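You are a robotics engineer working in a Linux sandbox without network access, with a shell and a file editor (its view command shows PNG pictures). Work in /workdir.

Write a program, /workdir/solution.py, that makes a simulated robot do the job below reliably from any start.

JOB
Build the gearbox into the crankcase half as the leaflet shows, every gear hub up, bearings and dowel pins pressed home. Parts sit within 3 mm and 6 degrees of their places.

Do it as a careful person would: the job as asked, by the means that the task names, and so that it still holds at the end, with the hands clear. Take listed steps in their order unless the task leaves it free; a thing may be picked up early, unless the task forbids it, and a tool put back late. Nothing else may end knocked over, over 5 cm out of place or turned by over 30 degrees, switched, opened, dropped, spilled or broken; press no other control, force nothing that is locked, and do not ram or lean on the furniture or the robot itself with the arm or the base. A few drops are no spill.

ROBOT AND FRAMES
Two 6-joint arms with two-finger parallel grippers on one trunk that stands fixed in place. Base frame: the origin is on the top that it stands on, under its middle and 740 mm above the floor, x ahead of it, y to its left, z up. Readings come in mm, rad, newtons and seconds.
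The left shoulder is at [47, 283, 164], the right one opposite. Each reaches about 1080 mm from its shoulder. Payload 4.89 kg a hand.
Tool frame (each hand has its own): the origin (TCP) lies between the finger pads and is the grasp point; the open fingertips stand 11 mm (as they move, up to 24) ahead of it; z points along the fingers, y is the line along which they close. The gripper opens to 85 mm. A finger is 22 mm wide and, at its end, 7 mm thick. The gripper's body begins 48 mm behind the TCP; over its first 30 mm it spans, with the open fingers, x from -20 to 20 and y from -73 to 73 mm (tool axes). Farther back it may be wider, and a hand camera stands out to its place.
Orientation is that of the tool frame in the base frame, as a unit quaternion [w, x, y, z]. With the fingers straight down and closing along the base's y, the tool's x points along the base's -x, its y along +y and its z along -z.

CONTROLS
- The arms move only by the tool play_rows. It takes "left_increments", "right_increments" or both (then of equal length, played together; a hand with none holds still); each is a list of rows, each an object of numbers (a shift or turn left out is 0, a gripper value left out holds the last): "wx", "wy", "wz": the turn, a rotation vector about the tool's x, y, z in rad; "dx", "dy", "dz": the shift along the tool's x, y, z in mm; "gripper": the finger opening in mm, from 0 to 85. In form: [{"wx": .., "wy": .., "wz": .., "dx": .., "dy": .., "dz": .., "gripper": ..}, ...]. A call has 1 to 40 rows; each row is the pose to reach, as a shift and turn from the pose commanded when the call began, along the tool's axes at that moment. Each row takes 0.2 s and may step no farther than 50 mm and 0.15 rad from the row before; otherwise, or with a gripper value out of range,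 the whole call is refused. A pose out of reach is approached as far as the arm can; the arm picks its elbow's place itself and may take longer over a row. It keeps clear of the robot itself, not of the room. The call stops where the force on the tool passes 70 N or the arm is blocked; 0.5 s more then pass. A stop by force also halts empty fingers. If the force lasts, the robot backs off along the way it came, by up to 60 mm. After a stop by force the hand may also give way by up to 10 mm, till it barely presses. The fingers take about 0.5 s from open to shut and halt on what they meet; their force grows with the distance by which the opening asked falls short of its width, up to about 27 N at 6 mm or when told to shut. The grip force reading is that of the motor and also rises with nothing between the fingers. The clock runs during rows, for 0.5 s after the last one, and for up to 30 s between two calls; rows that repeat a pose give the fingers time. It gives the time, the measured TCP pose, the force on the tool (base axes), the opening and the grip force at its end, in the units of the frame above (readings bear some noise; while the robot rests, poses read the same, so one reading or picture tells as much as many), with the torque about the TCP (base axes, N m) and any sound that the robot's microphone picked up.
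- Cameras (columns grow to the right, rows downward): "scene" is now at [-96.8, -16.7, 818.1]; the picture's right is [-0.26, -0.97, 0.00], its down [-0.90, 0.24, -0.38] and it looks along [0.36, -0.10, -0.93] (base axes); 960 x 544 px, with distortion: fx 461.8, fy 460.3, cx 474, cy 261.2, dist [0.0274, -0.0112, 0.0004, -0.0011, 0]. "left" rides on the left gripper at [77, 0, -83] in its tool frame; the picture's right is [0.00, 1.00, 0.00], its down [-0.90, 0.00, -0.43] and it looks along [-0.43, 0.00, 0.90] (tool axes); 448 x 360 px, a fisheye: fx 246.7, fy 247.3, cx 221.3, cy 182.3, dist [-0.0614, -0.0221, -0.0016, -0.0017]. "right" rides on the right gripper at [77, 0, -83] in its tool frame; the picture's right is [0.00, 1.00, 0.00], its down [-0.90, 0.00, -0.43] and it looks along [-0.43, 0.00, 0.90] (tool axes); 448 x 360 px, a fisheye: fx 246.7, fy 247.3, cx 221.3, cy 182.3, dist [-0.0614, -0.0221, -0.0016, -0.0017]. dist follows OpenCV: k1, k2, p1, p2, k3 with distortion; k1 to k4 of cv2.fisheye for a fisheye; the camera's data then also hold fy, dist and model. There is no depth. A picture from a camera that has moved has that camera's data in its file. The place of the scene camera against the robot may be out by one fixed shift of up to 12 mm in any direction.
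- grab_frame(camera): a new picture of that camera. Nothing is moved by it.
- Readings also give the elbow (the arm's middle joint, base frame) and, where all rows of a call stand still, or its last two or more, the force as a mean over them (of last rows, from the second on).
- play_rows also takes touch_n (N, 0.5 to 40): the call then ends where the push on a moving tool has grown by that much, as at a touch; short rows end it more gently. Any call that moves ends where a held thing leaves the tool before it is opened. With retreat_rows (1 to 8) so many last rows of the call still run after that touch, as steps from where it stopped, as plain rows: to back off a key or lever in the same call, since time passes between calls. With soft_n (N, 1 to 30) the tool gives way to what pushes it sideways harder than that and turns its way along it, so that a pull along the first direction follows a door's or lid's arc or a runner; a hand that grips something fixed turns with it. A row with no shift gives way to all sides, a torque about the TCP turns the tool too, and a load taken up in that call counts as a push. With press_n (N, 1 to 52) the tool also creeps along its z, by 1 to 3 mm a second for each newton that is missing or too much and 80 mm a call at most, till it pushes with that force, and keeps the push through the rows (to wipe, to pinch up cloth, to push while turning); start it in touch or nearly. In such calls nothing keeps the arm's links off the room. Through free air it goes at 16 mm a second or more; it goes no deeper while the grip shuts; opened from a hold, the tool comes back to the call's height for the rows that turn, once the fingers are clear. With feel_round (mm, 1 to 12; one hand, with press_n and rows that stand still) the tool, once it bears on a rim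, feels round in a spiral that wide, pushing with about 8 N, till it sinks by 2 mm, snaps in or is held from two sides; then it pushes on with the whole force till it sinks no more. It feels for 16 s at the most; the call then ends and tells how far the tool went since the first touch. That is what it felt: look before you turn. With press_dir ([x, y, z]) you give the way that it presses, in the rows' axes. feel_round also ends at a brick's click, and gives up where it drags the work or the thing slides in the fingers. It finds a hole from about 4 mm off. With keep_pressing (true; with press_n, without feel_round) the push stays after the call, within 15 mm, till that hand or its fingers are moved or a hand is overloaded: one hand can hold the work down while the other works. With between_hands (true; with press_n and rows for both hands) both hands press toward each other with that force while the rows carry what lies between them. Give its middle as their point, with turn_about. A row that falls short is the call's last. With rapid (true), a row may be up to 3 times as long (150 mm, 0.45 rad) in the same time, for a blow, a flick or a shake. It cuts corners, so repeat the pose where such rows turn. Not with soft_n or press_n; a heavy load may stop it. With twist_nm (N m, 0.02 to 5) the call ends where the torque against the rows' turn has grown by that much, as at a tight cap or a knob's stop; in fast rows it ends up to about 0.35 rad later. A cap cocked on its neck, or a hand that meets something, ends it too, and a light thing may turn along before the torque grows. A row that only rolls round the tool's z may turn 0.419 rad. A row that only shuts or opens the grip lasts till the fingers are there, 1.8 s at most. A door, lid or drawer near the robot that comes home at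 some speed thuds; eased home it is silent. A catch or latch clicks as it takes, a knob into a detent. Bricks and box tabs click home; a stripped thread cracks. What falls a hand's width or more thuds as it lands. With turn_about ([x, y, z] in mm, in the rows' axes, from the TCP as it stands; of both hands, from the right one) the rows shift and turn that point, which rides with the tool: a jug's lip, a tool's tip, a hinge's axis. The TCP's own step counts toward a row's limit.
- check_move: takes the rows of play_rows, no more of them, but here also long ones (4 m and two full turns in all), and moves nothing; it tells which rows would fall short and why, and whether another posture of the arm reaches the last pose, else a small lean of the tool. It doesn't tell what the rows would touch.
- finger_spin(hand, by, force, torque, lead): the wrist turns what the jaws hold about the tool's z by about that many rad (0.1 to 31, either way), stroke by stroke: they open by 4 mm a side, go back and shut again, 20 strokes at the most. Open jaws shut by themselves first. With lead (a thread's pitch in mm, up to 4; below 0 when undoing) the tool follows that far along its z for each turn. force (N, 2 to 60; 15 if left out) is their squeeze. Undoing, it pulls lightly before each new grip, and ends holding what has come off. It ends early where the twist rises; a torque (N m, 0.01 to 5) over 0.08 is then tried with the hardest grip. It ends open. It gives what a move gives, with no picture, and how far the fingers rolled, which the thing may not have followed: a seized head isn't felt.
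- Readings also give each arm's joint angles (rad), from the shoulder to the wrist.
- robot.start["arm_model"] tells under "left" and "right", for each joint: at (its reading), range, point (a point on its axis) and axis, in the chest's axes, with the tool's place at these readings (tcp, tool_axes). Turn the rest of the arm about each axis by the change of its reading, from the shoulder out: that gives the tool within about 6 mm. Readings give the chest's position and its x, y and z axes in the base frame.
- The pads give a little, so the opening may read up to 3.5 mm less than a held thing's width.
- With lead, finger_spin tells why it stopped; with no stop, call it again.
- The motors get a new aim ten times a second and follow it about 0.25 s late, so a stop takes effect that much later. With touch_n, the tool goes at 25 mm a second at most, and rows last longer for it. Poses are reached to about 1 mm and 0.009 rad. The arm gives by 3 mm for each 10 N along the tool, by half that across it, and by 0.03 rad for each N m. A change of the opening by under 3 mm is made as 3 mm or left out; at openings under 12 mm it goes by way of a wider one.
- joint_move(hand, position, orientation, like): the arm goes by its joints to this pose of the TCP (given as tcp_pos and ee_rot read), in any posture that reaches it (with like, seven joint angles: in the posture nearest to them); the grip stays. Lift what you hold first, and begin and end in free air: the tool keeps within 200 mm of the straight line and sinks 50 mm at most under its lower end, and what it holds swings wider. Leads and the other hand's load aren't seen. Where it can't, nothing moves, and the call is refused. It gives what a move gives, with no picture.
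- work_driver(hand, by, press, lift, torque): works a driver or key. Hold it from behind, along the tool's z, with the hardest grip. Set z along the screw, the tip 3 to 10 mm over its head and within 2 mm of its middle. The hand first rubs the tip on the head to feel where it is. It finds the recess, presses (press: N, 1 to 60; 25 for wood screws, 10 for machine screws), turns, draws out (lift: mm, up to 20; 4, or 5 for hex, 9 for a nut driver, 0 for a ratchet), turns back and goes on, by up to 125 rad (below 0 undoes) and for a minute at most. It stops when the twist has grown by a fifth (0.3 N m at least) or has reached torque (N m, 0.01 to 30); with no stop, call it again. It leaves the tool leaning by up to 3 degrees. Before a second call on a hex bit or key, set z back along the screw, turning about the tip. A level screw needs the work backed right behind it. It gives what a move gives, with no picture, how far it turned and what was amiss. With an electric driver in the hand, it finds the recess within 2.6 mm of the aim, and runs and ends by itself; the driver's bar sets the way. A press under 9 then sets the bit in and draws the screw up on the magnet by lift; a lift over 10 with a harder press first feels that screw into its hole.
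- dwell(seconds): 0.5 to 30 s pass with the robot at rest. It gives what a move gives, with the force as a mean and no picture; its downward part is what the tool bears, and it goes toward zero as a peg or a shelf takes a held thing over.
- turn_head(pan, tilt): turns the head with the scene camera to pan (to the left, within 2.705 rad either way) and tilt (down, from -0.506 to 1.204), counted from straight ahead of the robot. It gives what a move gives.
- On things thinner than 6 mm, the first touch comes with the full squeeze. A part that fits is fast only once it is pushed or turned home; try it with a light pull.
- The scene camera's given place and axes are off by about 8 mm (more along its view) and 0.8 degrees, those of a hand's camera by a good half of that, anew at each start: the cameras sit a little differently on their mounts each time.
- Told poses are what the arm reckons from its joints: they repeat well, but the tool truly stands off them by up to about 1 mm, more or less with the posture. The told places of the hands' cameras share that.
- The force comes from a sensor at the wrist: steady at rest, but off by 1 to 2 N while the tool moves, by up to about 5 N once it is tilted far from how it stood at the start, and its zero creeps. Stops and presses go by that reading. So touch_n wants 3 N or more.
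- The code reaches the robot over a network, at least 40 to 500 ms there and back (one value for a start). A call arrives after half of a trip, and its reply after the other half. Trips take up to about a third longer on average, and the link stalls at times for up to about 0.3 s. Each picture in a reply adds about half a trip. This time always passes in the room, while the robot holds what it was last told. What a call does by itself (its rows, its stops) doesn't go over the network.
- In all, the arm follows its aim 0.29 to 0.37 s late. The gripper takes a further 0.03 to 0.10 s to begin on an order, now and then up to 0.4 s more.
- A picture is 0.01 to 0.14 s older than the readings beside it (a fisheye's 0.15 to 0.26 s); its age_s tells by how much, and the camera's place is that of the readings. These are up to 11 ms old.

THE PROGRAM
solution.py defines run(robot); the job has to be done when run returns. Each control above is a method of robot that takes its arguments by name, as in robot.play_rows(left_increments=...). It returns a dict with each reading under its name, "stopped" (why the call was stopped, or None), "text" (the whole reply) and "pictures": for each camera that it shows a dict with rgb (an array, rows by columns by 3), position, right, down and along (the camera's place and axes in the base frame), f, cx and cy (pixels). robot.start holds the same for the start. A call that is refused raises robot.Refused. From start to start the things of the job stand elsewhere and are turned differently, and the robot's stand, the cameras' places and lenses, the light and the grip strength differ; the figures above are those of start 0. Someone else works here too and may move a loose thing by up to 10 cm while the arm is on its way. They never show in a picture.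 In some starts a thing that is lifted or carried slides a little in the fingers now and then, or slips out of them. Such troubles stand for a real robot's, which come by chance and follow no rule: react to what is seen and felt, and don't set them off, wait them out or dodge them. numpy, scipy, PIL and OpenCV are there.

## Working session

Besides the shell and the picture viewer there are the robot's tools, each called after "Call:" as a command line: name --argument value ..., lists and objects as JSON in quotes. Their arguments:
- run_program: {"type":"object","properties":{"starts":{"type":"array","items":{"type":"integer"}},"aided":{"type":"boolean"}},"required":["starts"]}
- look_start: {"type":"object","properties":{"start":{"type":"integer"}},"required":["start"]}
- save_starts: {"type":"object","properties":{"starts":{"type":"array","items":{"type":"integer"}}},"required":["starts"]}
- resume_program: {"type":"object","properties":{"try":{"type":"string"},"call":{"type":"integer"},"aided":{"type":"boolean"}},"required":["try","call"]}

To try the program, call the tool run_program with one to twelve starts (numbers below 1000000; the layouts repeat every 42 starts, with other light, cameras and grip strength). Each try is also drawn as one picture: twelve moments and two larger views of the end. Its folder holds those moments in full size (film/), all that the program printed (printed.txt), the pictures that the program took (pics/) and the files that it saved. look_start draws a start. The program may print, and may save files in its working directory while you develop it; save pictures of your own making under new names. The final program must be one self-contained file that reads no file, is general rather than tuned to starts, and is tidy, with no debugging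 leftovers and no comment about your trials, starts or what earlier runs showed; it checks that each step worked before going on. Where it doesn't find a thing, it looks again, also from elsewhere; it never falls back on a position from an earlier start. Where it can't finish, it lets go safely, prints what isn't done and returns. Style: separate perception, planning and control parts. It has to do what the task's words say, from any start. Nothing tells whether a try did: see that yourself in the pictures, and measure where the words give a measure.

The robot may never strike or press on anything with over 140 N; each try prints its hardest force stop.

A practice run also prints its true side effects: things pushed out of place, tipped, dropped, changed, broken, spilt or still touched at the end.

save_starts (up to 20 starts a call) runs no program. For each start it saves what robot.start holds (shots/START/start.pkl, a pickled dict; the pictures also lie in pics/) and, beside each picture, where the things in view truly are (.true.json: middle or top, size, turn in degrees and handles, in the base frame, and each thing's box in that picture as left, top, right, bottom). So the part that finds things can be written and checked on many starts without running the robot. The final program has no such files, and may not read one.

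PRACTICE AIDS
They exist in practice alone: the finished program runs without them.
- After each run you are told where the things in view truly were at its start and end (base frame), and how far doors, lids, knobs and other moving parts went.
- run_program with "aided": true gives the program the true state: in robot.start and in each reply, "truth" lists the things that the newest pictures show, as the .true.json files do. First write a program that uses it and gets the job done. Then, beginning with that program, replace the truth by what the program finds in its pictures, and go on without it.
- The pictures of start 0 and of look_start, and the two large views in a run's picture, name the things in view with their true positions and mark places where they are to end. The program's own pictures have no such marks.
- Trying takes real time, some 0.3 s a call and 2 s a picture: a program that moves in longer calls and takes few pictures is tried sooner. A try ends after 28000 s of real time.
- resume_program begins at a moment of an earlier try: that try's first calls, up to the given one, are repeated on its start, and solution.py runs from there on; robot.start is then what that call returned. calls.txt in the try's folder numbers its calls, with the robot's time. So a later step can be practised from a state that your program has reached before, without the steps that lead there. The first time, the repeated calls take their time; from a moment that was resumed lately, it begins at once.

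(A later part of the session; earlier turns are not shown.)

```bash
cd /workdir && wc -l src/*.py && cat src/b_robot.py
```

```text
   379 src/a_base.py
   329 src/b_robot.py
   218 src/c_picture.py
   289 src/d_parts.py
   149 src/e_fallen.py
   531 src/f_plan.py
   237 src/g_control.py
   516 src/h_job.py
  2648 total


# ======================================================================================
# Models: the robot and the room
# ======================================================================================

SHOULDER_AT = np.array([60.0, 420.0, 164.0])    # the left arm; the right one is its mirror image
MIRROR = np.diag([1.0, -1.0, 1.0])
UPPER_ARM, FOREARM, SIDE_OFFSET, WRIST, HAND_LENGTH = 425.0, 392.0, 134.0, 100.0, 242.0
JOINT_LOW = np.array([-2.917, -1.608, 0.3, -1.102, 0.37, -2.934])      # short of the stops and of stretched postures
JOINT_HIGH = np.array([2.917, 1.905, 2.757, 4.715, 2.77, 2.934])
CAMERA_IN_TOOL = Pose(np.array([77.0, 0.0, -83.0]),
                      np.array([[0, 1, 0], [-0.9026, 0, -0.4305], [-0.4305, 0, 0.9026]]).T)
MAST = (((0, 0, 0), (0, 0, 8), 50), ((-5, 0, 100), (-165, 0, 850), 20), ((-120, 0, 830), (-120, 0, 850), 70))
MAST_PLATE = ((-110, -27, 45), (62, 27, 102))
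LEAFLET_HALF, LEAFLET_SLOPE = 210.0, 1.98     # half its width, and how steeply its sheet rises from its foot
ARM_GAP, MAST_GAP, ROOM_GAP = 25.0, 14.0, 20.0      # what an arm keeps from either arm, the mast and the furniture
UPPER_ARM_GAP = 53.0                          # the robot keeps its upper arms farther from the mast
TRAVEL_FLOOR = 72.0                           # hands travel above the tallest loose part, wherever it may stand
CARRY_FLOOR = 32.0                            # loads are carried lower, so that they do not fall far if they slip


def other(hand):
    return HANDS[1 - HANDS.index(hand)]


def fingertip(width):
    """How far the fingertips stand ahead of the TCP at this opening."""
    return np.sqrt(57.5 ** 2 - (width / 2 - 5.7) ** 2) - 33


def posture_of(hand, pose):
    """The arm's posture for a tool pose: (swing, wrist out, wrist up, pitch, wrist turn, tool turn)."""
    p, R = (pose.p @ MIRROR, MIRROR @ pose.R @ MIRROR) if hand == "right" else (pose.p, pose.R)
    d = p - HAND_LENGTH * R[..., 2] - SHOULDER_AT
    out = np.sqrt(np.maximum(d[..., 0] ** 2 + d[..., 1] ** 2 - SIDE_OFFSET ** 2, 0.0))
    swing = wrap(-np.arctan2(d[..., 1], d[..., 0]) - np.arctan2(SIDE_OFFSET, out))
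    rest = rot(2, swing) @ R @ DOWN
    pitch = np.arctan2(rest[..., 0, 2], rest[..., 2, 2])
    posture = np.stack([swing, out - WRIST * np.cos(pitch), d[..., 2] + WRIST * np.sin(pitch), pitch,
                        np.arccos(np.clip(rest[..., 1, 2], -1, 1)),
                        np.arctan2(rest[..., 1, 0], rest[..., 1, 1])], -1)
    return np.where((out > 0)[..., None], posture, [0, 0, 0, 0, 0, 0])


def joints_of(posture):
    swing, out, up, pitch, wrist, tool = np.moveaxis(posture, -1, 0)
    bend = (out ** 2 + up ** 2 - UPPER_ARM ** 2 - FOREARM ** 2) / (2 * UPPER_ARM * FOREARM)
    elbow = np.arccos(np.clip(bend, -1, 1))
    lift = np.arctan2(out, up) - np.arctan2(FOREARM * np.sin(elbow), UPPER_ARM + FOREARM * np.cos(elbow))
    return np.stack([swing, lift, elbow, lift + elbow - pitch, wrist, tool], -1)


def reach_gap(posture):
    """Ample where the joints are within their ranges; else below zero, the more so the farther out they are."""
    joints = joints_of(posture)
    spare = np.minimum(joints - JOINT_LOW, JOINT_HIGH - joints).min(-1)
    return np.where(spare > 0, 99.0, 200 * spare - 20)


class Body:
    """An arm in one or many postures: its tool's pose and its links as capsules."""

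    def __init__(self, hand, posture):
        swing, lift, elbow, _, wrist, tool = np.moveaxis(joints_of(posture), -1, 0)
        pitch, turn = posture[..., 3], rot(2, -swing)
        flip = MIRROR if hand == "right" else np.eye(3)
        side = turn[..., 1] @ flip
        along = lambda a: (np.sin(a)[..., None] * turn[..., 0] + np.cos(a)[..., None] * UP) @ flip
        upper, fore, link = along(lift), along(lift + elbow), along(pitch + np.pi / 2)
        R = flip @ turn @ rot(1, pitch) @ rot(0, wrist - np.pi / 2) @ rot(2, tool) @ DOWN @ flip
        base = SHOULDER_AT @ flip + 0 * side
        joint = base + UPPER_ARM * upper - 7 * side
        first = joint + FOREARM * fore
        second = first - 127 * side
        third = second + WRIST * link
        self.tool = Pose(third + HAND_LENGTH * R[..., 2], R)
        at = lambda *point: self.tool.p + R @ np.array(point, float)
        self.links = [
            (base - 160 * UP, base + 20 * UP, 60), (base - 38 * side, base - 158 * side, 60),
            (base - 138 * side, base - 138 * side + 400 * upper, 50), (joint - 20 * side, joint - 140 * side, 55),
            (joint + 10 * fore, joint + 390 * fore, 38), (first + 20 * side, first - 120 * side, 40),
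            (second - 10 * link, second + 110 * link, 40), (at(0, 0, -262), at(0, 0, -100), 39),
            (at(45, 0, -105), at(85, 0, -98), 18), (at(-40, 0, -100), at(-40, 0, -105), 22),
            (at(0, -58, -80), at(0, 58, -80), 18), (at(0, -58, -42), at(0, 58, -42), 16),
            (at(0, -48, 0), at(0, 48, 0), 11)]

    def balls(self, first, last=13):
        """Some of the links as rows of balls: centres and radii."""
        counts = (3, 3, 9, 3, 11, 4, 4, 6, 3, 1, 5, 5, 5)
        centres, radii = [], []
        for (start, end, radius), count in list(zip(self.links, counts))[first:last]:
            centres += [start + share * (end - start) for share in np.linspace(0, 1, count)]
            radii += [radius] * count
        return np.stack(centres, -2), np.array(radii, float)


def hand_balls(width):
    """The gripper in detail, as balls (x, y, z, radius) in the tool's frame."""
    half, tip, balls = width / 2, fingertip(width), []
    for side in (-1, 1):
        for x in (-10, -5, 0, 5, 10):
            balls += [(x, side * (half + out), tip - back, 1) for out, back in
                      ((1, 1), (6, 1), (12, 6), (1, 12), (12, 14), (12, 24), (1, 24), (1, 36))]
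        for share in np.linspace(0, 1, 4):
            y, z = (half + 20) * (1 - share) + 60 * share, (tip - 44) * (1 - share) - 66 * share
            balls += [(x, side * y, z, 10) for x in (-9, 9)]
        balls += [(x, side * (half + 14), tip - 33, 7) for x in (-7, 7)]
        balls += [(0, side * 55, -50, 19)] * bool(width > 50)
    balls += [(x, y, -58, 10) for x in (-18, 0, 18) for y in (-28, -14, 0, 14, 28)]
    balls += [(0, 0, -100, 39), (0, 0, -140, 39), (85, 0, -98, 21), (58, 0, -105, 18), (0, 0, -200, 41),
              (-44, -9, -97, 15), (-44, 9, -97, 15), (-44, 0, -112, 19)]
    return np.array(balls, float)


def finger_balls(tool, width):
    """Balls that cover the fingers in the hand camera's picture: centres and radii."""
    balls = hand_balls(width)
    balls = balls[balls[:, 2] > -70]
    balls[:, 1] += 3 * np.sign(balls[:, 1]) * (balls[:, 2] > -40)
    return tool.apply(balls[:, :3]), balls[:, 3] + 3


def mast_balls():
    """The mast and the arms' feet as balls that cover them in a picture: centres and radii."""
    balls = [(x, y, z, 18) for x, y, _ in circle(36, 14) for z in (12, 30)] + [(0, 0, 30, 34)]
    balls += [(x, 0, z, 34) for x in range(-100, 55, 15) for z in (70, 95)]
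    balls += [(-5 - 160 * share, 0, 100 + 750 * share, 24) for share in np.linspace(0, 0.7, 24)]
    foot = [(0, 0, z, 68) for z in (60, 100, 140, 184)] + [(x, y, 10, 14) for x, y, _ in circle(64, 30)]
    foot += [(x, y, 26, 34) for x, y, _ in circle(42, 12)]
    balls += [(SHOULDER_AT[0] + x, side * SHOULDER_AT[1] + y, z, radius)
              for x, y, z, radius in foot for side in (-1, 1)]
    balls = np.array(balls, float)
    return balls[:, :3], balls[:, 3]


def part_balls(part):
    """A held part as balls; its pose is given in the tool's frame."""
    kind = part.kind
    ring = circle(kind.radius - 4, 12)
    points = np.vstack([ring + z * UP for z in np.arange(4, kind.height, 12)])
    if kind.jaws:
        points = np.vstack([points, [(x, y, 4) for x, y in ((20, 0), (35, 0), (52, 17), (52, -17))]])
    return np.c_[part.pose.apply(points), np.full(len(points), 4.0)]


def hand_and_load(tool, width, held=None):
    """The gripper and what it holds as balls in the room: centres and radii."""
    balls = hand_balls(width) if held is None else np.vstack([hand_balls(width), part_balls(held)])
    return tool.p[..., None, :] + balls[:, :3] @ np.swapaxes(tool.R, -1, -2), balls[:, 3]


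def lowest(balls):
    centres, radii = balls
    return (centres[..., 2] - radii).min(-1)


def capsule_gap(balls, capsules):
    """The least distance between balls and capsules; both may vary from posture to posture."""
    centres, radii = balls
    gap = np.inf
    for start, end, radius in capsules:
        start = np.asarray(start, float)[..., None, :]
        axis, offset = np.asarray(end, float)[..., None, :] - start, centres - start
        share = np.clip(np.sum(offset * axis, -1) / np.sum(axis * axis, -1), 0, 1)
        gap = np.minimum(gap, (norm(offset - share[..., None] * axis) - radii).min(-1) - radius)
    return gap


def foot_gap(balls):
    """How far balls are outside the bulge round either arm's foot, which the robot lets no hand enter."""
    centres, radii = balls
    out = np.hypot(centres[..., 0] - SHOULDER_AT[0], np.abs(centres[..., 1]) - SHOULDER_AT[1])
    return (np.hypot(np.maximum(out - 50, 0), centres[..., 2] - 55) - radii).min(-1) - 51


def box_distance(points, low, high):
    outside = np.maximum(np.subtract(low, points), np.subtract(points, high))
    return norm(np.maximum(outside, 0)) + np.minimum(outside.max(-1), 0)


def prism_distance(sideways, above):
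    return np.where((sideways > 0) & (above > 0), np.hypot(sideways, above), np.maximum(sideways, above))


class Room:
    """What stands round the robot. The furniture is fixed against the crankcase."""

    WALLS = (((440, -2000, -900), (900, 2000, 2000)),           # behind the table
             ((-2000, 775, -900), (900, 1200, 2000)),           # to the left
             ((-2000, 370, -900), (-340, 1200, 240)))           # tool cabinet
    FURNITURE = WALLS + (((-2000, 370, -900), (-620, 1200, 520)),   # tool box on the cabinet
                         ((-70, -1500, -50), (240, -470, 35)),      # parts of the neighbouring job
                         ((-70, -1500, -50), (240, -740, 110)),
                         ((215, -1500, -50), (440, -650, 280)))     # its leaflet
    OUTLINE = Grid((20, 0), 200, 1.0)

    def __init__(self, case):
        self.case = case
        self.leaflet_from_case = level_pose(215, -15)   # until it is found, it counts as wide and near
        self.leaflet_half = 280.0
        self.loose = []                                 # parts on the table
        self.doubted = []                               # sightings that came to nothing
        self.built = []                                 # steps that are done
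        inside = (self.OUTLINE.paint([(1, rim_outline())], 1)[0] > 0.5).astype(np.uint8)
        self.rim = (cv2.distanceTransform(1 - inside, cv2.DIST_L2, 0) - cv2.distanceTransform(inside, cv2.DIST_L2, 0))

    @property
    def leaflet(self):
        """The pose of the middle of the leaflet's foot."""
        return self.case @ self.leaflet_from_case

    def safe_height(self, point):
        """The height from which a hand over this point is free to go its way."""
        x, y, _ = self.case.inverse().apply(point)
        return SHAFT_TOP + 10 if -60 < x < 130 and abs(y) < 65 else TRAVEL_FLOOR + 3

    def seat(self, step, z=None, turn=0.0):
        """The pose of a step's part over its place, its foot at height z."""
        z = step.seat if z is None else z
        turn = np.asarray(turn, float)
        place = self.case.apply(at_height(step.place, z))
        return Pose(place + np.zeros(turn.shape + (3,)), rot(2, self.case.yaw + step.yaw + turn))

    def table_grid(self, step):
        return Grid(self.case.apply([40, 150, 0]), (410, 640), step, 8.0)

    def on_table(self, points):
        """Which points are on the part of the table that belongs to this job."""
        x, y, _ = np.moveaxis(self.case.inverse().apply(points), -1, 0)
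        return (x > -355) & (x < 425) & (y < 760) & ((y > -485) | (x < -70))

    def solids(self):
        """The crankcase and the leaflet as convex pieces, each given by its corners."""
        prism = lambda outline, top: np.vstack([np.c_[outline[:, :2], np.full(len(outline), z)] for z in (0, top)])
        pieces = [prism(rim_outline(-3), RIM_Z), prism(np.array([(-42, -110), (-42, 104), (70, 104), (70, -110)]), 16)]
        pieces += [prism(circle(radius, 12)[:, :2] + place, top) for place, radius, top in
                   ((THIN, 28, SHAFT_TOP), (THICK, 30, SHAFT_TOP), (RAIL, 9, RAIL_TOP), (SOCKET, 16, RAIL_TOP),
                    (DOWEL_HOLES[0], 10, 62), (DOWEL_HOLES[1], 10, 62))]
        tent = [(x, side * (self.leaflet_half + 6), z) for side in (-1, 1) for x, z in ((-8, 0), (134, 270), (200, 0))]
        return [self.case.apply(piece) for piece in pieces] + [self.leaflet.apply(tent)]

    def parts(self):
        return self.loose + [Part(step.kind, self.seat(step)) for step in self.built]

    def columns(self, skip=None):
        posts = [(THIN, 7.5, SHOULDER), (THIN, 6, SHAFT_TOP), (THICK, 10, SHOULDER), (THICK, 8.5, SHAFT_TOP),
                 (THIN, 13, 26), (THICK, 16, 26), (RAIL, 5, RAIL_TOP), (SOCKET, 13, SOCKET_TOP)]
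        posts += [(hole, 7, RIM_Z) for hole in BOLT_HOLES] + [(hole, 9.5, RIM_Z) for hole in DOWEL_HOLES]
        posts += [(bolt, 5, 17) for bolt in PLATE_BOLTS]
        found = [(*self.case.apply(at_height(place, 0))[:2], radius, top) for place, radius, top in posts]
        for part in self.parts():
            if part is not skip:
                found += part.columns()
        return np.array(found)

    def bare_round(self, points, skip=None):
        """How far the table is bare round points on it."""
        local = self.case.inverse().apply(points) * [1, 1, 0]
        gaps = [norm(points[..., :2] - (x, y)) - radius for x, y, radius, _ in self.columns(skip)]
        gaps += [norm(local[..., :2] - (x, y)) - radius for x, y, radius in RIM_CIRCLES]
        return np.min(gaps + [box_distance(local, *BASE_PLATE), self.leaflet_distance(points * [1, 1, 0])], axis=0)

    def leaflet_distance(self, points):
        x, y, z = np.moveaxis(self.leaflet.inverse().apply(points), -1, 0)
        face = np.maximum(0.45 * z - 0.89 * x, z - 270)
        return prism_distance(np.abs(y) - self.leaflet_half, face)

    def furniture_gap(self, balls):
        centres, radii = balls
        local = self.case.inverse().apply(centres)
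        gaps = [box_distance(local, low, high) for low, high in self.FURNITURE]
        gaps += [self.leaflet_distance(centres), centres[..., 2], box_distance(centres, *MAST_PLATE) + 8]
        return (np.min(gaps, axis=0) - radii).min(-1)

    def things_gap(self, balls, skip=None):
        """The least distance of balls from the table and what stands on it."""
        centres, radii = balls
        gaps = np.minimum(centres[..., 2], self.leaflet_distance(centres) - 4)
        low = centres[..., 2] - radii < SHAFT_TOP + 40
        if low.any():
            points = centres[low]
            local = self.case.inverse().apply(points)
            cells = np.clip(np.round(local[:, :2] - self.OUTLINE.origin), 0, len(self.rim) - 1).astype(int)
            wall = self.rim[cells[:, 1], cells[:, 0]]
            near = np.min([prism_distance(np.maximum(wall, -wall - RIM_WIDTH), points[:, 2] - RIM_Z),
                           prism_distance(wall, points[:, 2] - CASE_FLOOR),
                           box_distance(local, *BASE_PLATE),
                           box_distance(points, *MAST_PLATE) - 5], axis=0)
            least, most = points.min(0) - 60, points.max(0) + 60
            for x, y, radius, top in self.columns(skip):
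                if least[0] < x + radius and x - radius < most[0] and least[1] < y + radius and y - radius < most[1]:
                    sideways = np.hypot(points[:, 0] - x, points[:, 1] - y) - radius
                    near = np.minimum(near, prism_distance(sideways, points[:, 2] - top))
            gaps[low] = np.minimum(gaps[low], near)
        return (gaps - radii).min(-1)

    def in_sight(self, eye, point):
        """Whether nothing that is known stands between an eye and what lies at a point."""
        ray = point + np.arange(8, 130, 3.0)[:, None] * (eye - point) / norm(eye - point)
        return self.things_gap((ray, np.zeros(len(ray)))) > -1

    def hand_gap(self, tool, width, held=None, skip=None):
        """The room to spare for the gripper and its load."""
        centres, radii = hand_and_load(tool, width, held)
        local = self.case.inverse().apply(centres)
        walls = [(box_distance(local, low, high) - radii).min(-1) - 10 for low, high in self.WALLS]
        return np.min([self.things_gap((centres, radii), skip), foot_gap(hand_and_load(tool, width)), *walls], axis=0)

    def arm_gap(self, hand, posture, idle=None):
        """The arm's room to spare from itself, the mast, the furniture and the other arm (given its posture)."""
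        body = Body(hand, posture)
        far, wrists = body.balls(5), body.balls(1, 7)
        gaps = [reach_gap(posture),
                capsule_gap(far, body.links[:3]) - ARM_GAP,
                capsule_gap(body.balls(4, 5), body.links[:2]) - ARM_GAP,
                capsule_gap(body.balls(8), body.links[4:5]) - ARM_GAP,
                capsule_gap(body.balls(1), MAST) - MAST_GAP,
                capsule_gap(body.balls(2, 3), MAST) - UPPER_ARM_GAP,
                self.furniture_gap(wrists) - ROOM_GAP,
                self.furniture_gap(body.balls(7, 10)) - 4,
                self.things_gap(body.balls(2, 7)) - 15,
                self.arms_gap(hand, body.balls(1), idle)]
        return np.min(gaps, axis=0)

    @staticmethod
    def arms_gap(hand, balls, idle):
        links = Body(other(hand), np.array([0, 300, 300, 0, 1.5, 0.]) if idle is None else idle).links
        return capsule_gap(balls, links[:1] if idle is None else links) - ARM_GAP
```

```bash
cd /workdir && cat src/h_job.py
```

```text
# ======================================================================================
# The job
# ======================================================================================

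class Job:
    """Ties seeing, planning and moving together, step by step of the leaflet."""

    def __init__(self, robot):
        self.robot = robot
        self.arms = {hand: Arm(robot, hand) for hand in HANDS}
        self.cases = {}         # the crankcase's pose as each arm reckons it
        self.resting = None     # a pose in which the held part can be put on the table
        self.lost = []          # (kind, last place) of parts that may have fallen over
        self.room = self.planner = None

    # ---- getting about

    def go_to(self, hand, posture, grip=None):
        """Bring an arm to a posture, by another route if it is blocked."""
        arm, idle = self.arms[hand], self.arms[other(hand)].posture
        if travel_between(arm.posture, posture) < 0.5:
            return grip is None or arm.set_grip(grip)
        for _ in range(3):
            route = self.planner.route(hand, arm.posture, posture, idle, max(arm.width, grip or 0), arm.held)
            with suppress(Blocked):
                return arm.follow(route, grip)
            self.planner.shunned.append((hand, arm.blocked))
            if travel_between(arm.blocked, posture) < 30:
                break
        raise NoWay(f"the {hand} arm does not get there")

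    def travel(self, hand, tool, grip=None, also=()):
        """Bring a hand to a pose, with the other arm parked where it lets it pass that and the further poses."""
        arm, idler = self.arms[hand], self.arms[other(hand)]
        for retreat in (False, True):
            if retreat:
                self.park(hand)
            for idle in self.planner.idle_postures(hand, [tool, *also], idler.posture, arm.held and arm.posture):
                with suppress(NoWay):
                    self.go_to(other(hand), idle)
                    return self.go_to(hand, posture_of(hand, tool), grip)
        raise NoWay(f"the {hand} arm has no way there")

    def withdraw(self, arm):
        """Rise till the hand is free."""
        lift, slant = self.planner.way_up(arm.hand, arm.aim, arm.width, arm.held)
        if lift > 1:
            with suppress(Blocked):
                arm.rise(lift, slant)

    def park(self, hand):
        swing = self.arms[hand].posture[0]
        for posture in sorted(self.planner.parked[hand], key=lambda posture: abs(posture[0] - swing)):
            with suppress(NoWay):
                return self.go_to(hand, posture)

    # ---- looking

    def picture(self, camera, target=None):
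        """A new picture with the robot's own parts marked out, but for the fixed ones behind a target."""
        picture = Picture(self.robot.grab_frame(camera=camera)["pictures"][camera])
        if camera in HANDS:
            picture.correct(self.arms[camera].mount)
        margin = 8 if camera in HANDS else 22
        for hand, arm in self.arms.items():
            centres, radii = Body(hand, posture_of(hand, arm.pose)).balls(1, 7 if hand == camera else 13)
            picture.hide(centres, radii + margin)
            if hand == camera:
                picture.hide(*finger_balls(arm.pose, arm.width))
        centres, radii = mast_balls()
        before = norm(centres - picture.pose.p) - radii < (np.inf if target is None else norm(target - picture.pose.p))
        picture.hide(centres[before], radii[before] + margin - 8)
        return picture

    def overview(self):
        """A picture from the head, with the arms out of the way, lined up with the crankcase."""
        for hand in HANDS:
            self.park(hand)
        picture, case = self.picture("scene"), self.room.case
        score, seen = find_rim(picture, case.p, 40, [case.yaw], 1.0)
        if score > RIM_MATCH:
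            picture.pose = picture.pose.moved(case.p - seen.p)
        return picture

    def find_case(self):
        """Find the crankcase and the leaflet from the head, turning it as far as is needed."""
        for arm in self.arms.values():
            arm.follow(straight([arm.posture, FOLDED]))
        for camera, pan in [("scene", pan) for pan in (None, 0.0, 0.8, -0.8)] + [(hand, None) for hand in HANDS]:
            if pan is not None:
                self.robot.turn_head(pan=pan, tilt=1.1)
            score, case = find_rim(self.picture(camera), (250, 50), (200, 480), np.arange(-21, 22, 3) * DEG, 2.0)
            if score > RIM_MATCH:
                break
        else:
            raise Trouble("the crankcase is not to be seen")
        self.room = Room(case)
        self.robot.turn_head(pan=float(np.arctan2(case.p[1], case.p[0] + 300)), tilt=1.15)
        self.planner = Planner(self.room)
        picture = self.overview()
        score, leaflet = find_leaflet(picture, self.room)
        if score > 0.35:
            self.room.leaflet_from_case, self.room.leaflet_half = case.inverse() @ leaflet, LEAFLET_HALF + 10

    def calibrate_hand(self, hand):
        """Look at the crankcase from all round, to learn the hand camera's error. Returns the pictures."""
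        pictures = []
        for count in (5, 4):
            for tool in self.planner.views_round(hand, self.room.case.apply(CASE_MIDDLE), count):
                with suppress(Trouble):
                    self.travel(hand, tool)
                    pictures.append(self.picture(hand))
            try:
                self.arms[hand].mount, self.cases[hand] = calibrate(pictures, self.room.case)
            except Trouble:
                continue
            self.room.case = self.cases[hand]
            self.planner.hands.append(hand)
            return [picture.correct(self.arms[hand].mount) for picture in pictures]
        return []

    def expected(self):
        """The kinds of all parts that should be lying on the table."""
        return [step.kind for step in LEAFLET if step not in self.room.built] + [BLOCK]

    def survey(self, pictures, kinds, near=None):
        """Look over the table till there is no doubt where parts of these kinds lie, or nothing is left to look at."""
        room = self.room
        grid = room.table_grid(20.0)
        points = grid.points()
        promise = np.exp(-norm(points - (room.case.p if near is None else near)) / 250)     # of a look at each cell
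        promise *= room.on_table(points) & (norm(points - room.case.p) > 90) & (room.leaflet_distance(points) > 0)
        for _ in range(20):
            room.loose = take_stock(pictures, room, self.expected())
            for picture in pictures:
                promise[open_table(picture, room, grid, 1.6)] *= 0.02
            targets = [part.middle for part in room.loose if part.kind in kinds and not part.sure and part.pixel > 1.2
                       and promise.flat[np.argmin(norm(points - part.middle))] > 0]
            if any(kinds.count(kind) > sum(part.kind is kind for part in room.loose) for kind in kinds):
                targets.append(points.reshape(-1, 3)[np.argmax(blur(promise, 3) * (promise > 0))])
            if not targets:
                return
            promise[norm((points - targets[0])[..., :2]) < 45] = 0
            pictures = self.look_at(at_height(targets[0], 0))

    def look_at(self, target):
        """A close picture of a spot on the table, as a list that is empty if no hand gets there."""
        postures = {hand: arm.posture for hand, arm in self.arms.items()}
        for hand, tool in self.planner.views_of_table(target, postures)[:9:3]:
            with suppress(Trouble):
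                self.travel(hand, tool, 85.0)
                return [self.picture(hand)]
        return []

    def examine(self, kind, spot):
        """A part of this kind near a spot, any way up, as views from all round show it; or None."""
        for _ in range(2):
            hand, tools = self.planner.inspection(at_height(spot, 20))
            pictures = []
            for tool in tools:
                with suppress(Trouble):
                    self.travel(hand, tool, 85.0)
                    pictures.append(self.picture(hand))
            part = locate(pictures, self.room, kind, at_height(spot, 20)) if len(pictures) > 1 else None
            if part is None or part.score < 0.33:
                return None
            if norm((part.middle - spot)[:2]) < 60:
                break
            spot = part.middle
        return part

    def leads(self, kind, near):
        """Spots where a lost part may be, one after the other."""
        room = self.room
        yield near
        picture = self.overview()
        strays = sorted(stray_patches(picture, room, kind), key=lambda spot: norm(spot - near))
        yield from strays[:2]
        yield room.case.apply(CASE_MIDDLE)
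        known = [part for part in room.loose if part.kind is kind]
        self.survey([picture], [kind] * (len(known) + 1), near)
        seen = [part for part in room.loose if part.kind is kind and all(overlap(part, each) < 0 for each in known)]
        room.loose = [part for part in room.loose if part not in seen]
        yield from [part.middle for part in seen] + strays[2:5]

    def recover(self, kind, near):
        """Look for a lost part till it is plainly seen; else make do with the likeliest match."""
        found, spots = [], []
        for spot in self.leads(kind, near):
            if all(norm((spot - earlier)[:2]) > 50 for earlier in spots):
                spots.append(spot)
                found += filter(None, [self.examine(kind, spot)])
                if found and found[-1].score > 0.55:
                    break
        if found:
            self.room.loose.append(settled(self.room, max(found, key=lambda part: part.score)))

    def prepare(self):
        self.find_case()
        pictures = []
        for hand in HANDS:
            pictures += self.calibrate_hand(hand)
            self.park(hand)
        if not self.planner.hands:
            raise Trouble("neither hand's camera gets a good view of the crankcase")
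        self.survey(pictures + [self.overview()], [step.kind for step in LEAFLET])

    # ---- taking a part

    def home_in(self, arm, part, grasp, slant):
        """Come down over a part, looking at it and at its neighbours. Returns the grasp as the part truly lies."""
        room, kind = self.room, part.kind
        way = [hover(grasp, lift, slant) for lift in np.linspace(LOOK_LIFTS[0], 0, 5)]
        self.travel(arm.hand, way[0], opening_for(part), also=way)
        for lift, reach in zip(LOOK_LIFTS, (22.0, 8.0)):
            if lift < LOOK_LIFTS[0]:
                arm.line(hover(grasp, lift, slant), 15.0)
            picture = self.picture(arm.hand, at_height(part.middle, face_level(part)))
            found = recognise(picture, part, reach)
            picture.hide(*mast_balls())
            room.loose.remove(part)
            if found is None:
                room.loose = take_stock([picture], room, self.expected())
                raise Elsewhere(f"the {kind.name} is not where it was")
            turn = wrap(found.yaw - part.yaw) if kind.jaws or part.lying else 0.0
            alike = found.lying == part.lying and abs(turn) < 25 * DEG
            grasp = Pose(found.middle, rot(2, turn)) @ grasp.moved(-part.middle)
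            part.pose, part.score, part.pixel = found.pose, found.score, found.pixel
            room.loose = take_stock([picture], room, self.expected(), [part])
            arm_gap, hand_gap = self.planner.grasp_gaps(arm.hand, part, grasp[None], slant)
            if not alike or arm_gap < -10 or hand_gap < 0.3:
                raise Elsewhere(f"the {kind.name} lies otherwise than thought")
        arm.settle(hover(grasp, LOOK_LIFTS[-1], slant))
        return grasp

    def take(self, part, move):
        """Pick a part up. Where the fingertips come close to its face or to the table, they feel for it first."""
        arm, kind = self.arms[move.hand], part.kind
        grasp, error = self.home_in(arm, part, move.grasp, move.slant), 0.0
        arm.tare()
        free = arm.shift(grasp.p + 4 * UP - hover(grasp, LOOK_LIFTS[-1], move.slant).p, 5.0, touch_n=4)
        if not free and arm.pose.p[2] > grasp.p[2] + 5.2:
            raise Misjudged(f"the fingers met something beside the {kind.name}")
        if kind.taken_by_hub or kind is DOWEL and part.lying:
            gap = TABLE_GAP if kind is DOWEL else 0.5
            arm.shift(-8 * UP, 1.5, None if kind is DOWEL else kind.grip + 4, touch_n=3)
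            error = arm.pose.p[2] + gap - grasp.p[2]
            arm.shift((gap + 0.1 + max(arm.push[2], 0) * GIVE[2]) * UP)
        else:
            arm.shift(-4 * UP, 1.5, touch_n=3)
        if arm.pose.p[2] > grasp.p[2] + 2.5:
            raise Misjudged(f"the fingers met something beside the {kind.name}")
        arm.set_grip(0)
        askew = 10.0 if kind is DOWEL and part.lying and move.goal.R[2, 2] < 0.5 else 0.0   # no harm if only shifted
        if not -2.5 < arm.width - kind.grip < 2.5 + askew:
            arm.set_grip(min(max(opening_for(part), arm.width + 6), 85.0))
            raise Misjudged(f"the grip on the {kind.name} is not right")
        self.room.loose.remove(part)
        arm.held = held_as(part, arm.pose.moved(-error * UP))
        self.resting = arm.pose.moved(-error * UP) @ arm.held.pose
        with suppress(Blocked):
            arm.rise(CARRY_FLOOR, move.slant)

    def pinch(self, part, move):
        """Pick a fallen part up as it lies."""
        arm, (width, opening) = self.arms[move.hand], move.widths
        high = self.room.safe_height(move.grasp.p) - lowest(hand_and_load(move.grasp, opening))
        way = [hover(move.grasp, lift, move.slant) for lift in np.r_[np.arange(high, 14, -5), np.arange(12, -1, -2)]]
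        self.travel(arm.hand, way[0], opening, also=way[::5])
        arm.settle(way[0])
        arm.tare()
        arm.play([pose.moved(arm.aim.p - way[0].p) for pose in way], touch_n=4)
        if arm.pose.p[2] > move.grasp.p[2] + 4:
            raise Misjudged(f"the fingers met something beside the {part.kind.name}")
        arm.set_grip(0)
        if abs(arm.width + 1 - width) > 4:
            arm.set_grip(opening)
            raise Misjudged(f"the grip on the {part.kind.name} is not right")
        self.room.loose.remove(part)
        arm.held, self.resting = replace(move.held, pose=arm.pose.inverse() @ part.pose), move.goal
        with suppress(Blocked):
            arm.rise(CARRY_FLOOR, move.slant)
        self.withdraw(arm)

    def set_down(self, arm, goal):
        """Put the held part on the table at this pose."""
        held = arm.held
        tool = goal @ held.pose.inverse()
        self.travel(arm.hand, tool.moved(CARRY_FLOOR * UP), also=[tool])
        arm.tare()
        if arm.line(tool.moved(5 * UP), 5.0, touch_n=4):
            arm.shift((-10 if held.askew else -7) * UP, 1.0, touch_n=3)
        arm.lean(0)
        arm.let_go(14 if held.askew else 10)
        if held.askew:      # it may lean on the hand, and comes to rest as that draws back
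            self.lost.append((held.kind, Part(held.kind, goal).middle))
            with suppress(Blocked):
                arm.shift(-45 * arm.aim.R[:, 2], 4.0)
        else:
            self.room.loose.append(Part(held.kind, goal, 0.7, 1.0))
        self.withdraw(arm)

    def put_back(self, arm):
        """Put the held part on a free spot, the way up that it was taken; failing that, straight down."""
        part = Part(arm.held.kind, self.resting)
        for spot in self.planner.open_spots(part) + [at_height(part.middle, 0)]:
            for goal in self.planner.set_downs(arm.hand, part, arm.held, self.resting, spot, arm.width + 10)[:2]:
                with suppress(NoWay, Blocked):
                    return self.set_down(arm, goal)
                self.withdraw(arm)
        arm.tare()
        arm.shift((arm.held.kind.radius - arm.pose.p[2]) * UP, 3.0, touch_n=3)
        arm.let_go(10)
        self.lost.append((part.kind, arm.pose.p))
        self.withdraw(arm)

    # ---- fitting a part

    def carry_over(self, step, move):
        """Bring the held part over its place. One that goes into a hole is lined up there by a look at the rim."""
        arm, kind, case = self.arms[move.hand], step.kind, self.cases[move.hand]
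        tool_at = lambda z: Pose(case.apply(at_height(step.place, z)), move.goal.R) @ arm.held.pose.inverse()
        self.travel(arm.hand, tool_at((RIM_Z if kind is DOWEL else SHAFT_TOP) + 12), also=[tool_at(move.goal.p[2])])
        arm.tare()
        if step.entry < SHAFT_TOP and not arm.line(tool_at(step.entry + 5), 5.0, touch_n=6):
            arm.shift(6 * UP)
        if not kind.bore:
            case = refit_case(self.picture(arm.hand), case)
            arm.settle(tool_at(arm.foot))
        if kind is DOWEL:       # its hole is shallow, so there must be no doubt whether it is in or on the boss
            arm.feel_foot(6 * np.sign(step.place[1]) * case.R[:, 1], RIM_Z)
        arm.tare()

    def lower(self, step, arm, end):
        """Work the held part down from its entry till its foot is at this height, and let it go."""
        kind = step.kind
        through = {"gear": SHOULDER - 10, "dowel": step.entry - 4.5}.get(kind.family, step.entry - 7)
        caught = step.entry - 3 if kind.family == "bearing" else through       # a cocked bearing is pressed straight
        if arm.foot > through and not arm.thread(through) and arm.foot > caught:
            raise Trouble(f"the {kind.name} does not go into its place")
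        if kind.jaws:
            if not arm.swing_home(step.seat):
                raise Trouble(f"the {kind.name}'s jaws do not pass the hub")
        elif not arm.sink(end - (end < step.seat + 1), 8, 5.0 if kind.family == "gear" else 2.0):
            arm.lean(12)
        arm.lean(0)
        arm.let_go(8)

    def over_top(self, step, arm, hand, tool, width):
        """Bring a hand over this pose on a fitted part, given the arm that was there last."""
        if hand == arm.hand and norm((arm.aim.p - tool.p)[:2]) < 10 and norm(to_rotvec(arm.aim.R.T @ tool.R)) < 0.05:
            arm.line(Pose(at_height(arm.aim.p, max(tool.p[2] + 20, arm.aim.p[2])), arm.aim.R), 15.0)
            return arm.set_grip(width)
        self.withdraw(arm)
        self.travel(hand, tool.moved((self.room.safe_height(tool.p) + 4 - step.top) * UP), width, [tool])
        arm = self.arms[hand]
        case = refit_case(self.picture(hand), self.cases[hand])
        arm.settle(Pose(at_height(case.apply(at_height(step.place, 0)), arm.pose.p[2]), tool.R))

    def reach_top(self, step, arm):
        """Set a hand's fingertips on top of a part in its place. Returns that arm."""
        width = 2 * step.kind.bore + (6 if step.pressed else 4) if step.kind.bore else 0.0
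        choices = self.planner.presses(step, width, arm.hand, arm.aim)
        for hand, tool in choices[:3] + choices[3::6]:
            try:
                self.over_top(step, arm, hand, tool, width)
                arm = self.arms[hand]
                arm.tare()
                if arm.shift((tool.p[2] + 4 - arm.aim.p[2]) * UP, 5.0, touch_n=4):
                    arm.shift(-11 * UP, 1.5, touch_n=4)
                return arm
            except (NoWay, Blocked):
                self.clear_hands()
        raise Stuck(f"no hand gets at the {step.kind.name} in its place")

    def is_home(self, step, arm):
        """Feel whether a part sits in its place, pressing it home if need be. Returns False if it is not there."""
        kind = step.kind
        allowed = 0.5 if step.pressed else 1.0 if kind.jaws else 2.2
        low, high = (-0.7, 5.0) if kind is DOWEL else (-4.5, np.inf)    # one that lies on its boss is but 1.5 mm lower
        snapped = lambda: step.pressed and any(each.snapped for each in self.arms.values())
        for force in (42, 55, 55):
            arm = self.reach_top(step, arm)
            proud = arm.tips - step.top
            if not low < proud < high and not snapped():
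                return False
            if step.pressed:
                arm.press(force)
            elif proud > allowed and not kind.jaws:
                arm.press(20)
                proud = arm.tips - step.top
            if snapped() or proud < allowed and (force > 42 or not step.pressed):
                return True
            if kind.jaws or kind.taken_by_hub:
                self.rework(step, arm, proud)
        raise Stuck(f"the {kind.name} does not go home")

    def rework(self, step, arm, proud):
        """Take hold again of a gear or fork that stands proud on its shaft, and work it down once more."""
        kind = step.kind
        arm.shift(8 * UP, 5.0)
        arm.set_grip(kind.grip + 8)
        arm.tare()
        arm.shift((step.seat + proud + kind.grip_z + 1 - arm.tips) * UP, 2.0, touch_n=3)
        arm.set_grip(0)
        if abs(arm.width - kind.grip) > 2.5:
            return arm.set_grip(kind.grip + 8)
        arm.held = Part(kind, arm.pose.inverse() @ self.room.seat(step, step.seat + proud))
        arm.shift(2 * UP)
        arm.tare()
        try:
            self.lower(step, arm, max(step.seat, 37.0))
        except Trouble:
            arm.held = None
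            arm.set_grip(kind.grip + 8)

    def fit(self, step, move):
        arm = self.arms[move.hand]
        for each in self.arms.values():
            each.snapped = False
        try:
            self.carry_over(step, move)
            self.lower(step, arm, move.goal.p[2])
        except Slipped:
            if norm((arm.pose @ move.held.pose).p[:2] - move.goal.p[:2]) > 15:
                raise
            arm.set_grip(step.kind.grip + 8)
        if not self.is_home(step, arm):
            raise Slipped(step.kind, move.goal.p)
        self.room.built.append(step)

    # ---- the steps

    def choose(self, step, failed, near):
        """A part for this step and the best move with it that has not failed yet."""
        while self.lost:
            self.recover(*self.lost.pop())
        parts = lambda: [part for part in self.room.loose if part.kind is step.kind]
        for look in ("none", "survey", "search"):
            if look == "survey":
                self.survey([self.overview()], [step.kind], near)
            if look == "search" and len(parts()) < self.expected().count(step.kind):
                self.recover(step.kind, near)
            choices = [(part, move) for part in parts() if (move := self.planner.best_move(part, step, failed))]
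            if choices:
                return min(choices, key=lambda choice: choice[1].cost)
        raise Trouble(f"the {step.kind.name} is {'out of reach' if parts() else 'not to be found'}")

    def clear_hands(self):
        """Get both hands up, and empty."""
        for arm in self.arms.values():
            try:
                self.withdraw(arm)
                if arm.held:
                    self.put_back(arm)
            except Slipped as slip:
                self.lost.append(slip.lost)
                self.withdraw(arm)

    def take_note(self, trouble, part, move, failed):
        """Learn what there is to learn from a move that went wrong."""
        room = self.room
        if isinstance(trouble, Slipped):
            self.lost.append(trouble.lost)
        elif not isinstance(trouble, Elsewhere) or part not in room.loose:
            failed.append(move)
            room.doubted += [part] * (not part.sure)
            room.loose = [each for each in room.loose if believed(room, each)]
        if isinstance(trouble, Misjudged):
            room.loose = [each for each in room.loose if each is not part]
            self.lost.append((part.kind, part.middle))

    def do_step(self, step):
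        failed, near, self.room.doubted = [], self.room.case.p, []
        for _ in range(20):
            part, move = self.choose(step, failed, near)
            near, self.planner.shunned = part.middle, []
            try:
                (self.pinch if move.widths else self.take)(part, move)
                if move.fits:
                    self.fit(step, move)
                    return self.clear_hands()
                self.set_down(self.arms[move.hand], move.goal)
                failed = [each for each in failed if not each.fits]     # the part has a new chance where it now lies
            except Stuck:
                raise
            except Trouble as trouble:
                print(f"{trouble}; trying again")
                self.take_note(trouble, part, move, failed)
                self.clear_hands()
        raise Trouble(f"the {step.kind.name} could not be fitted")

    def finish(self):
        """Leave the hands empty and clear of the work."""
        if self.planner:
            self.clear_hands()
            for hand in HANDS:
                self.park(hand)


def run(robot):
    job = Job(robot)
    try:
        job.prepare()
        for step in LEAFLET:
            job.do_step(step)
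    except Trouble as trouble:
        print(f"Stopped: {trouble}.")
    try:
        job.finish()
    except Trouble as trouble:
        print(f"The hands are not parked: {trouble}.")
    undone = [step.kind.name for step in LEAFLET if not job.room or step not in job.room.built]
    print("Not done: " + ", ".join(undone) if undone else "The gearbox is built.")
```

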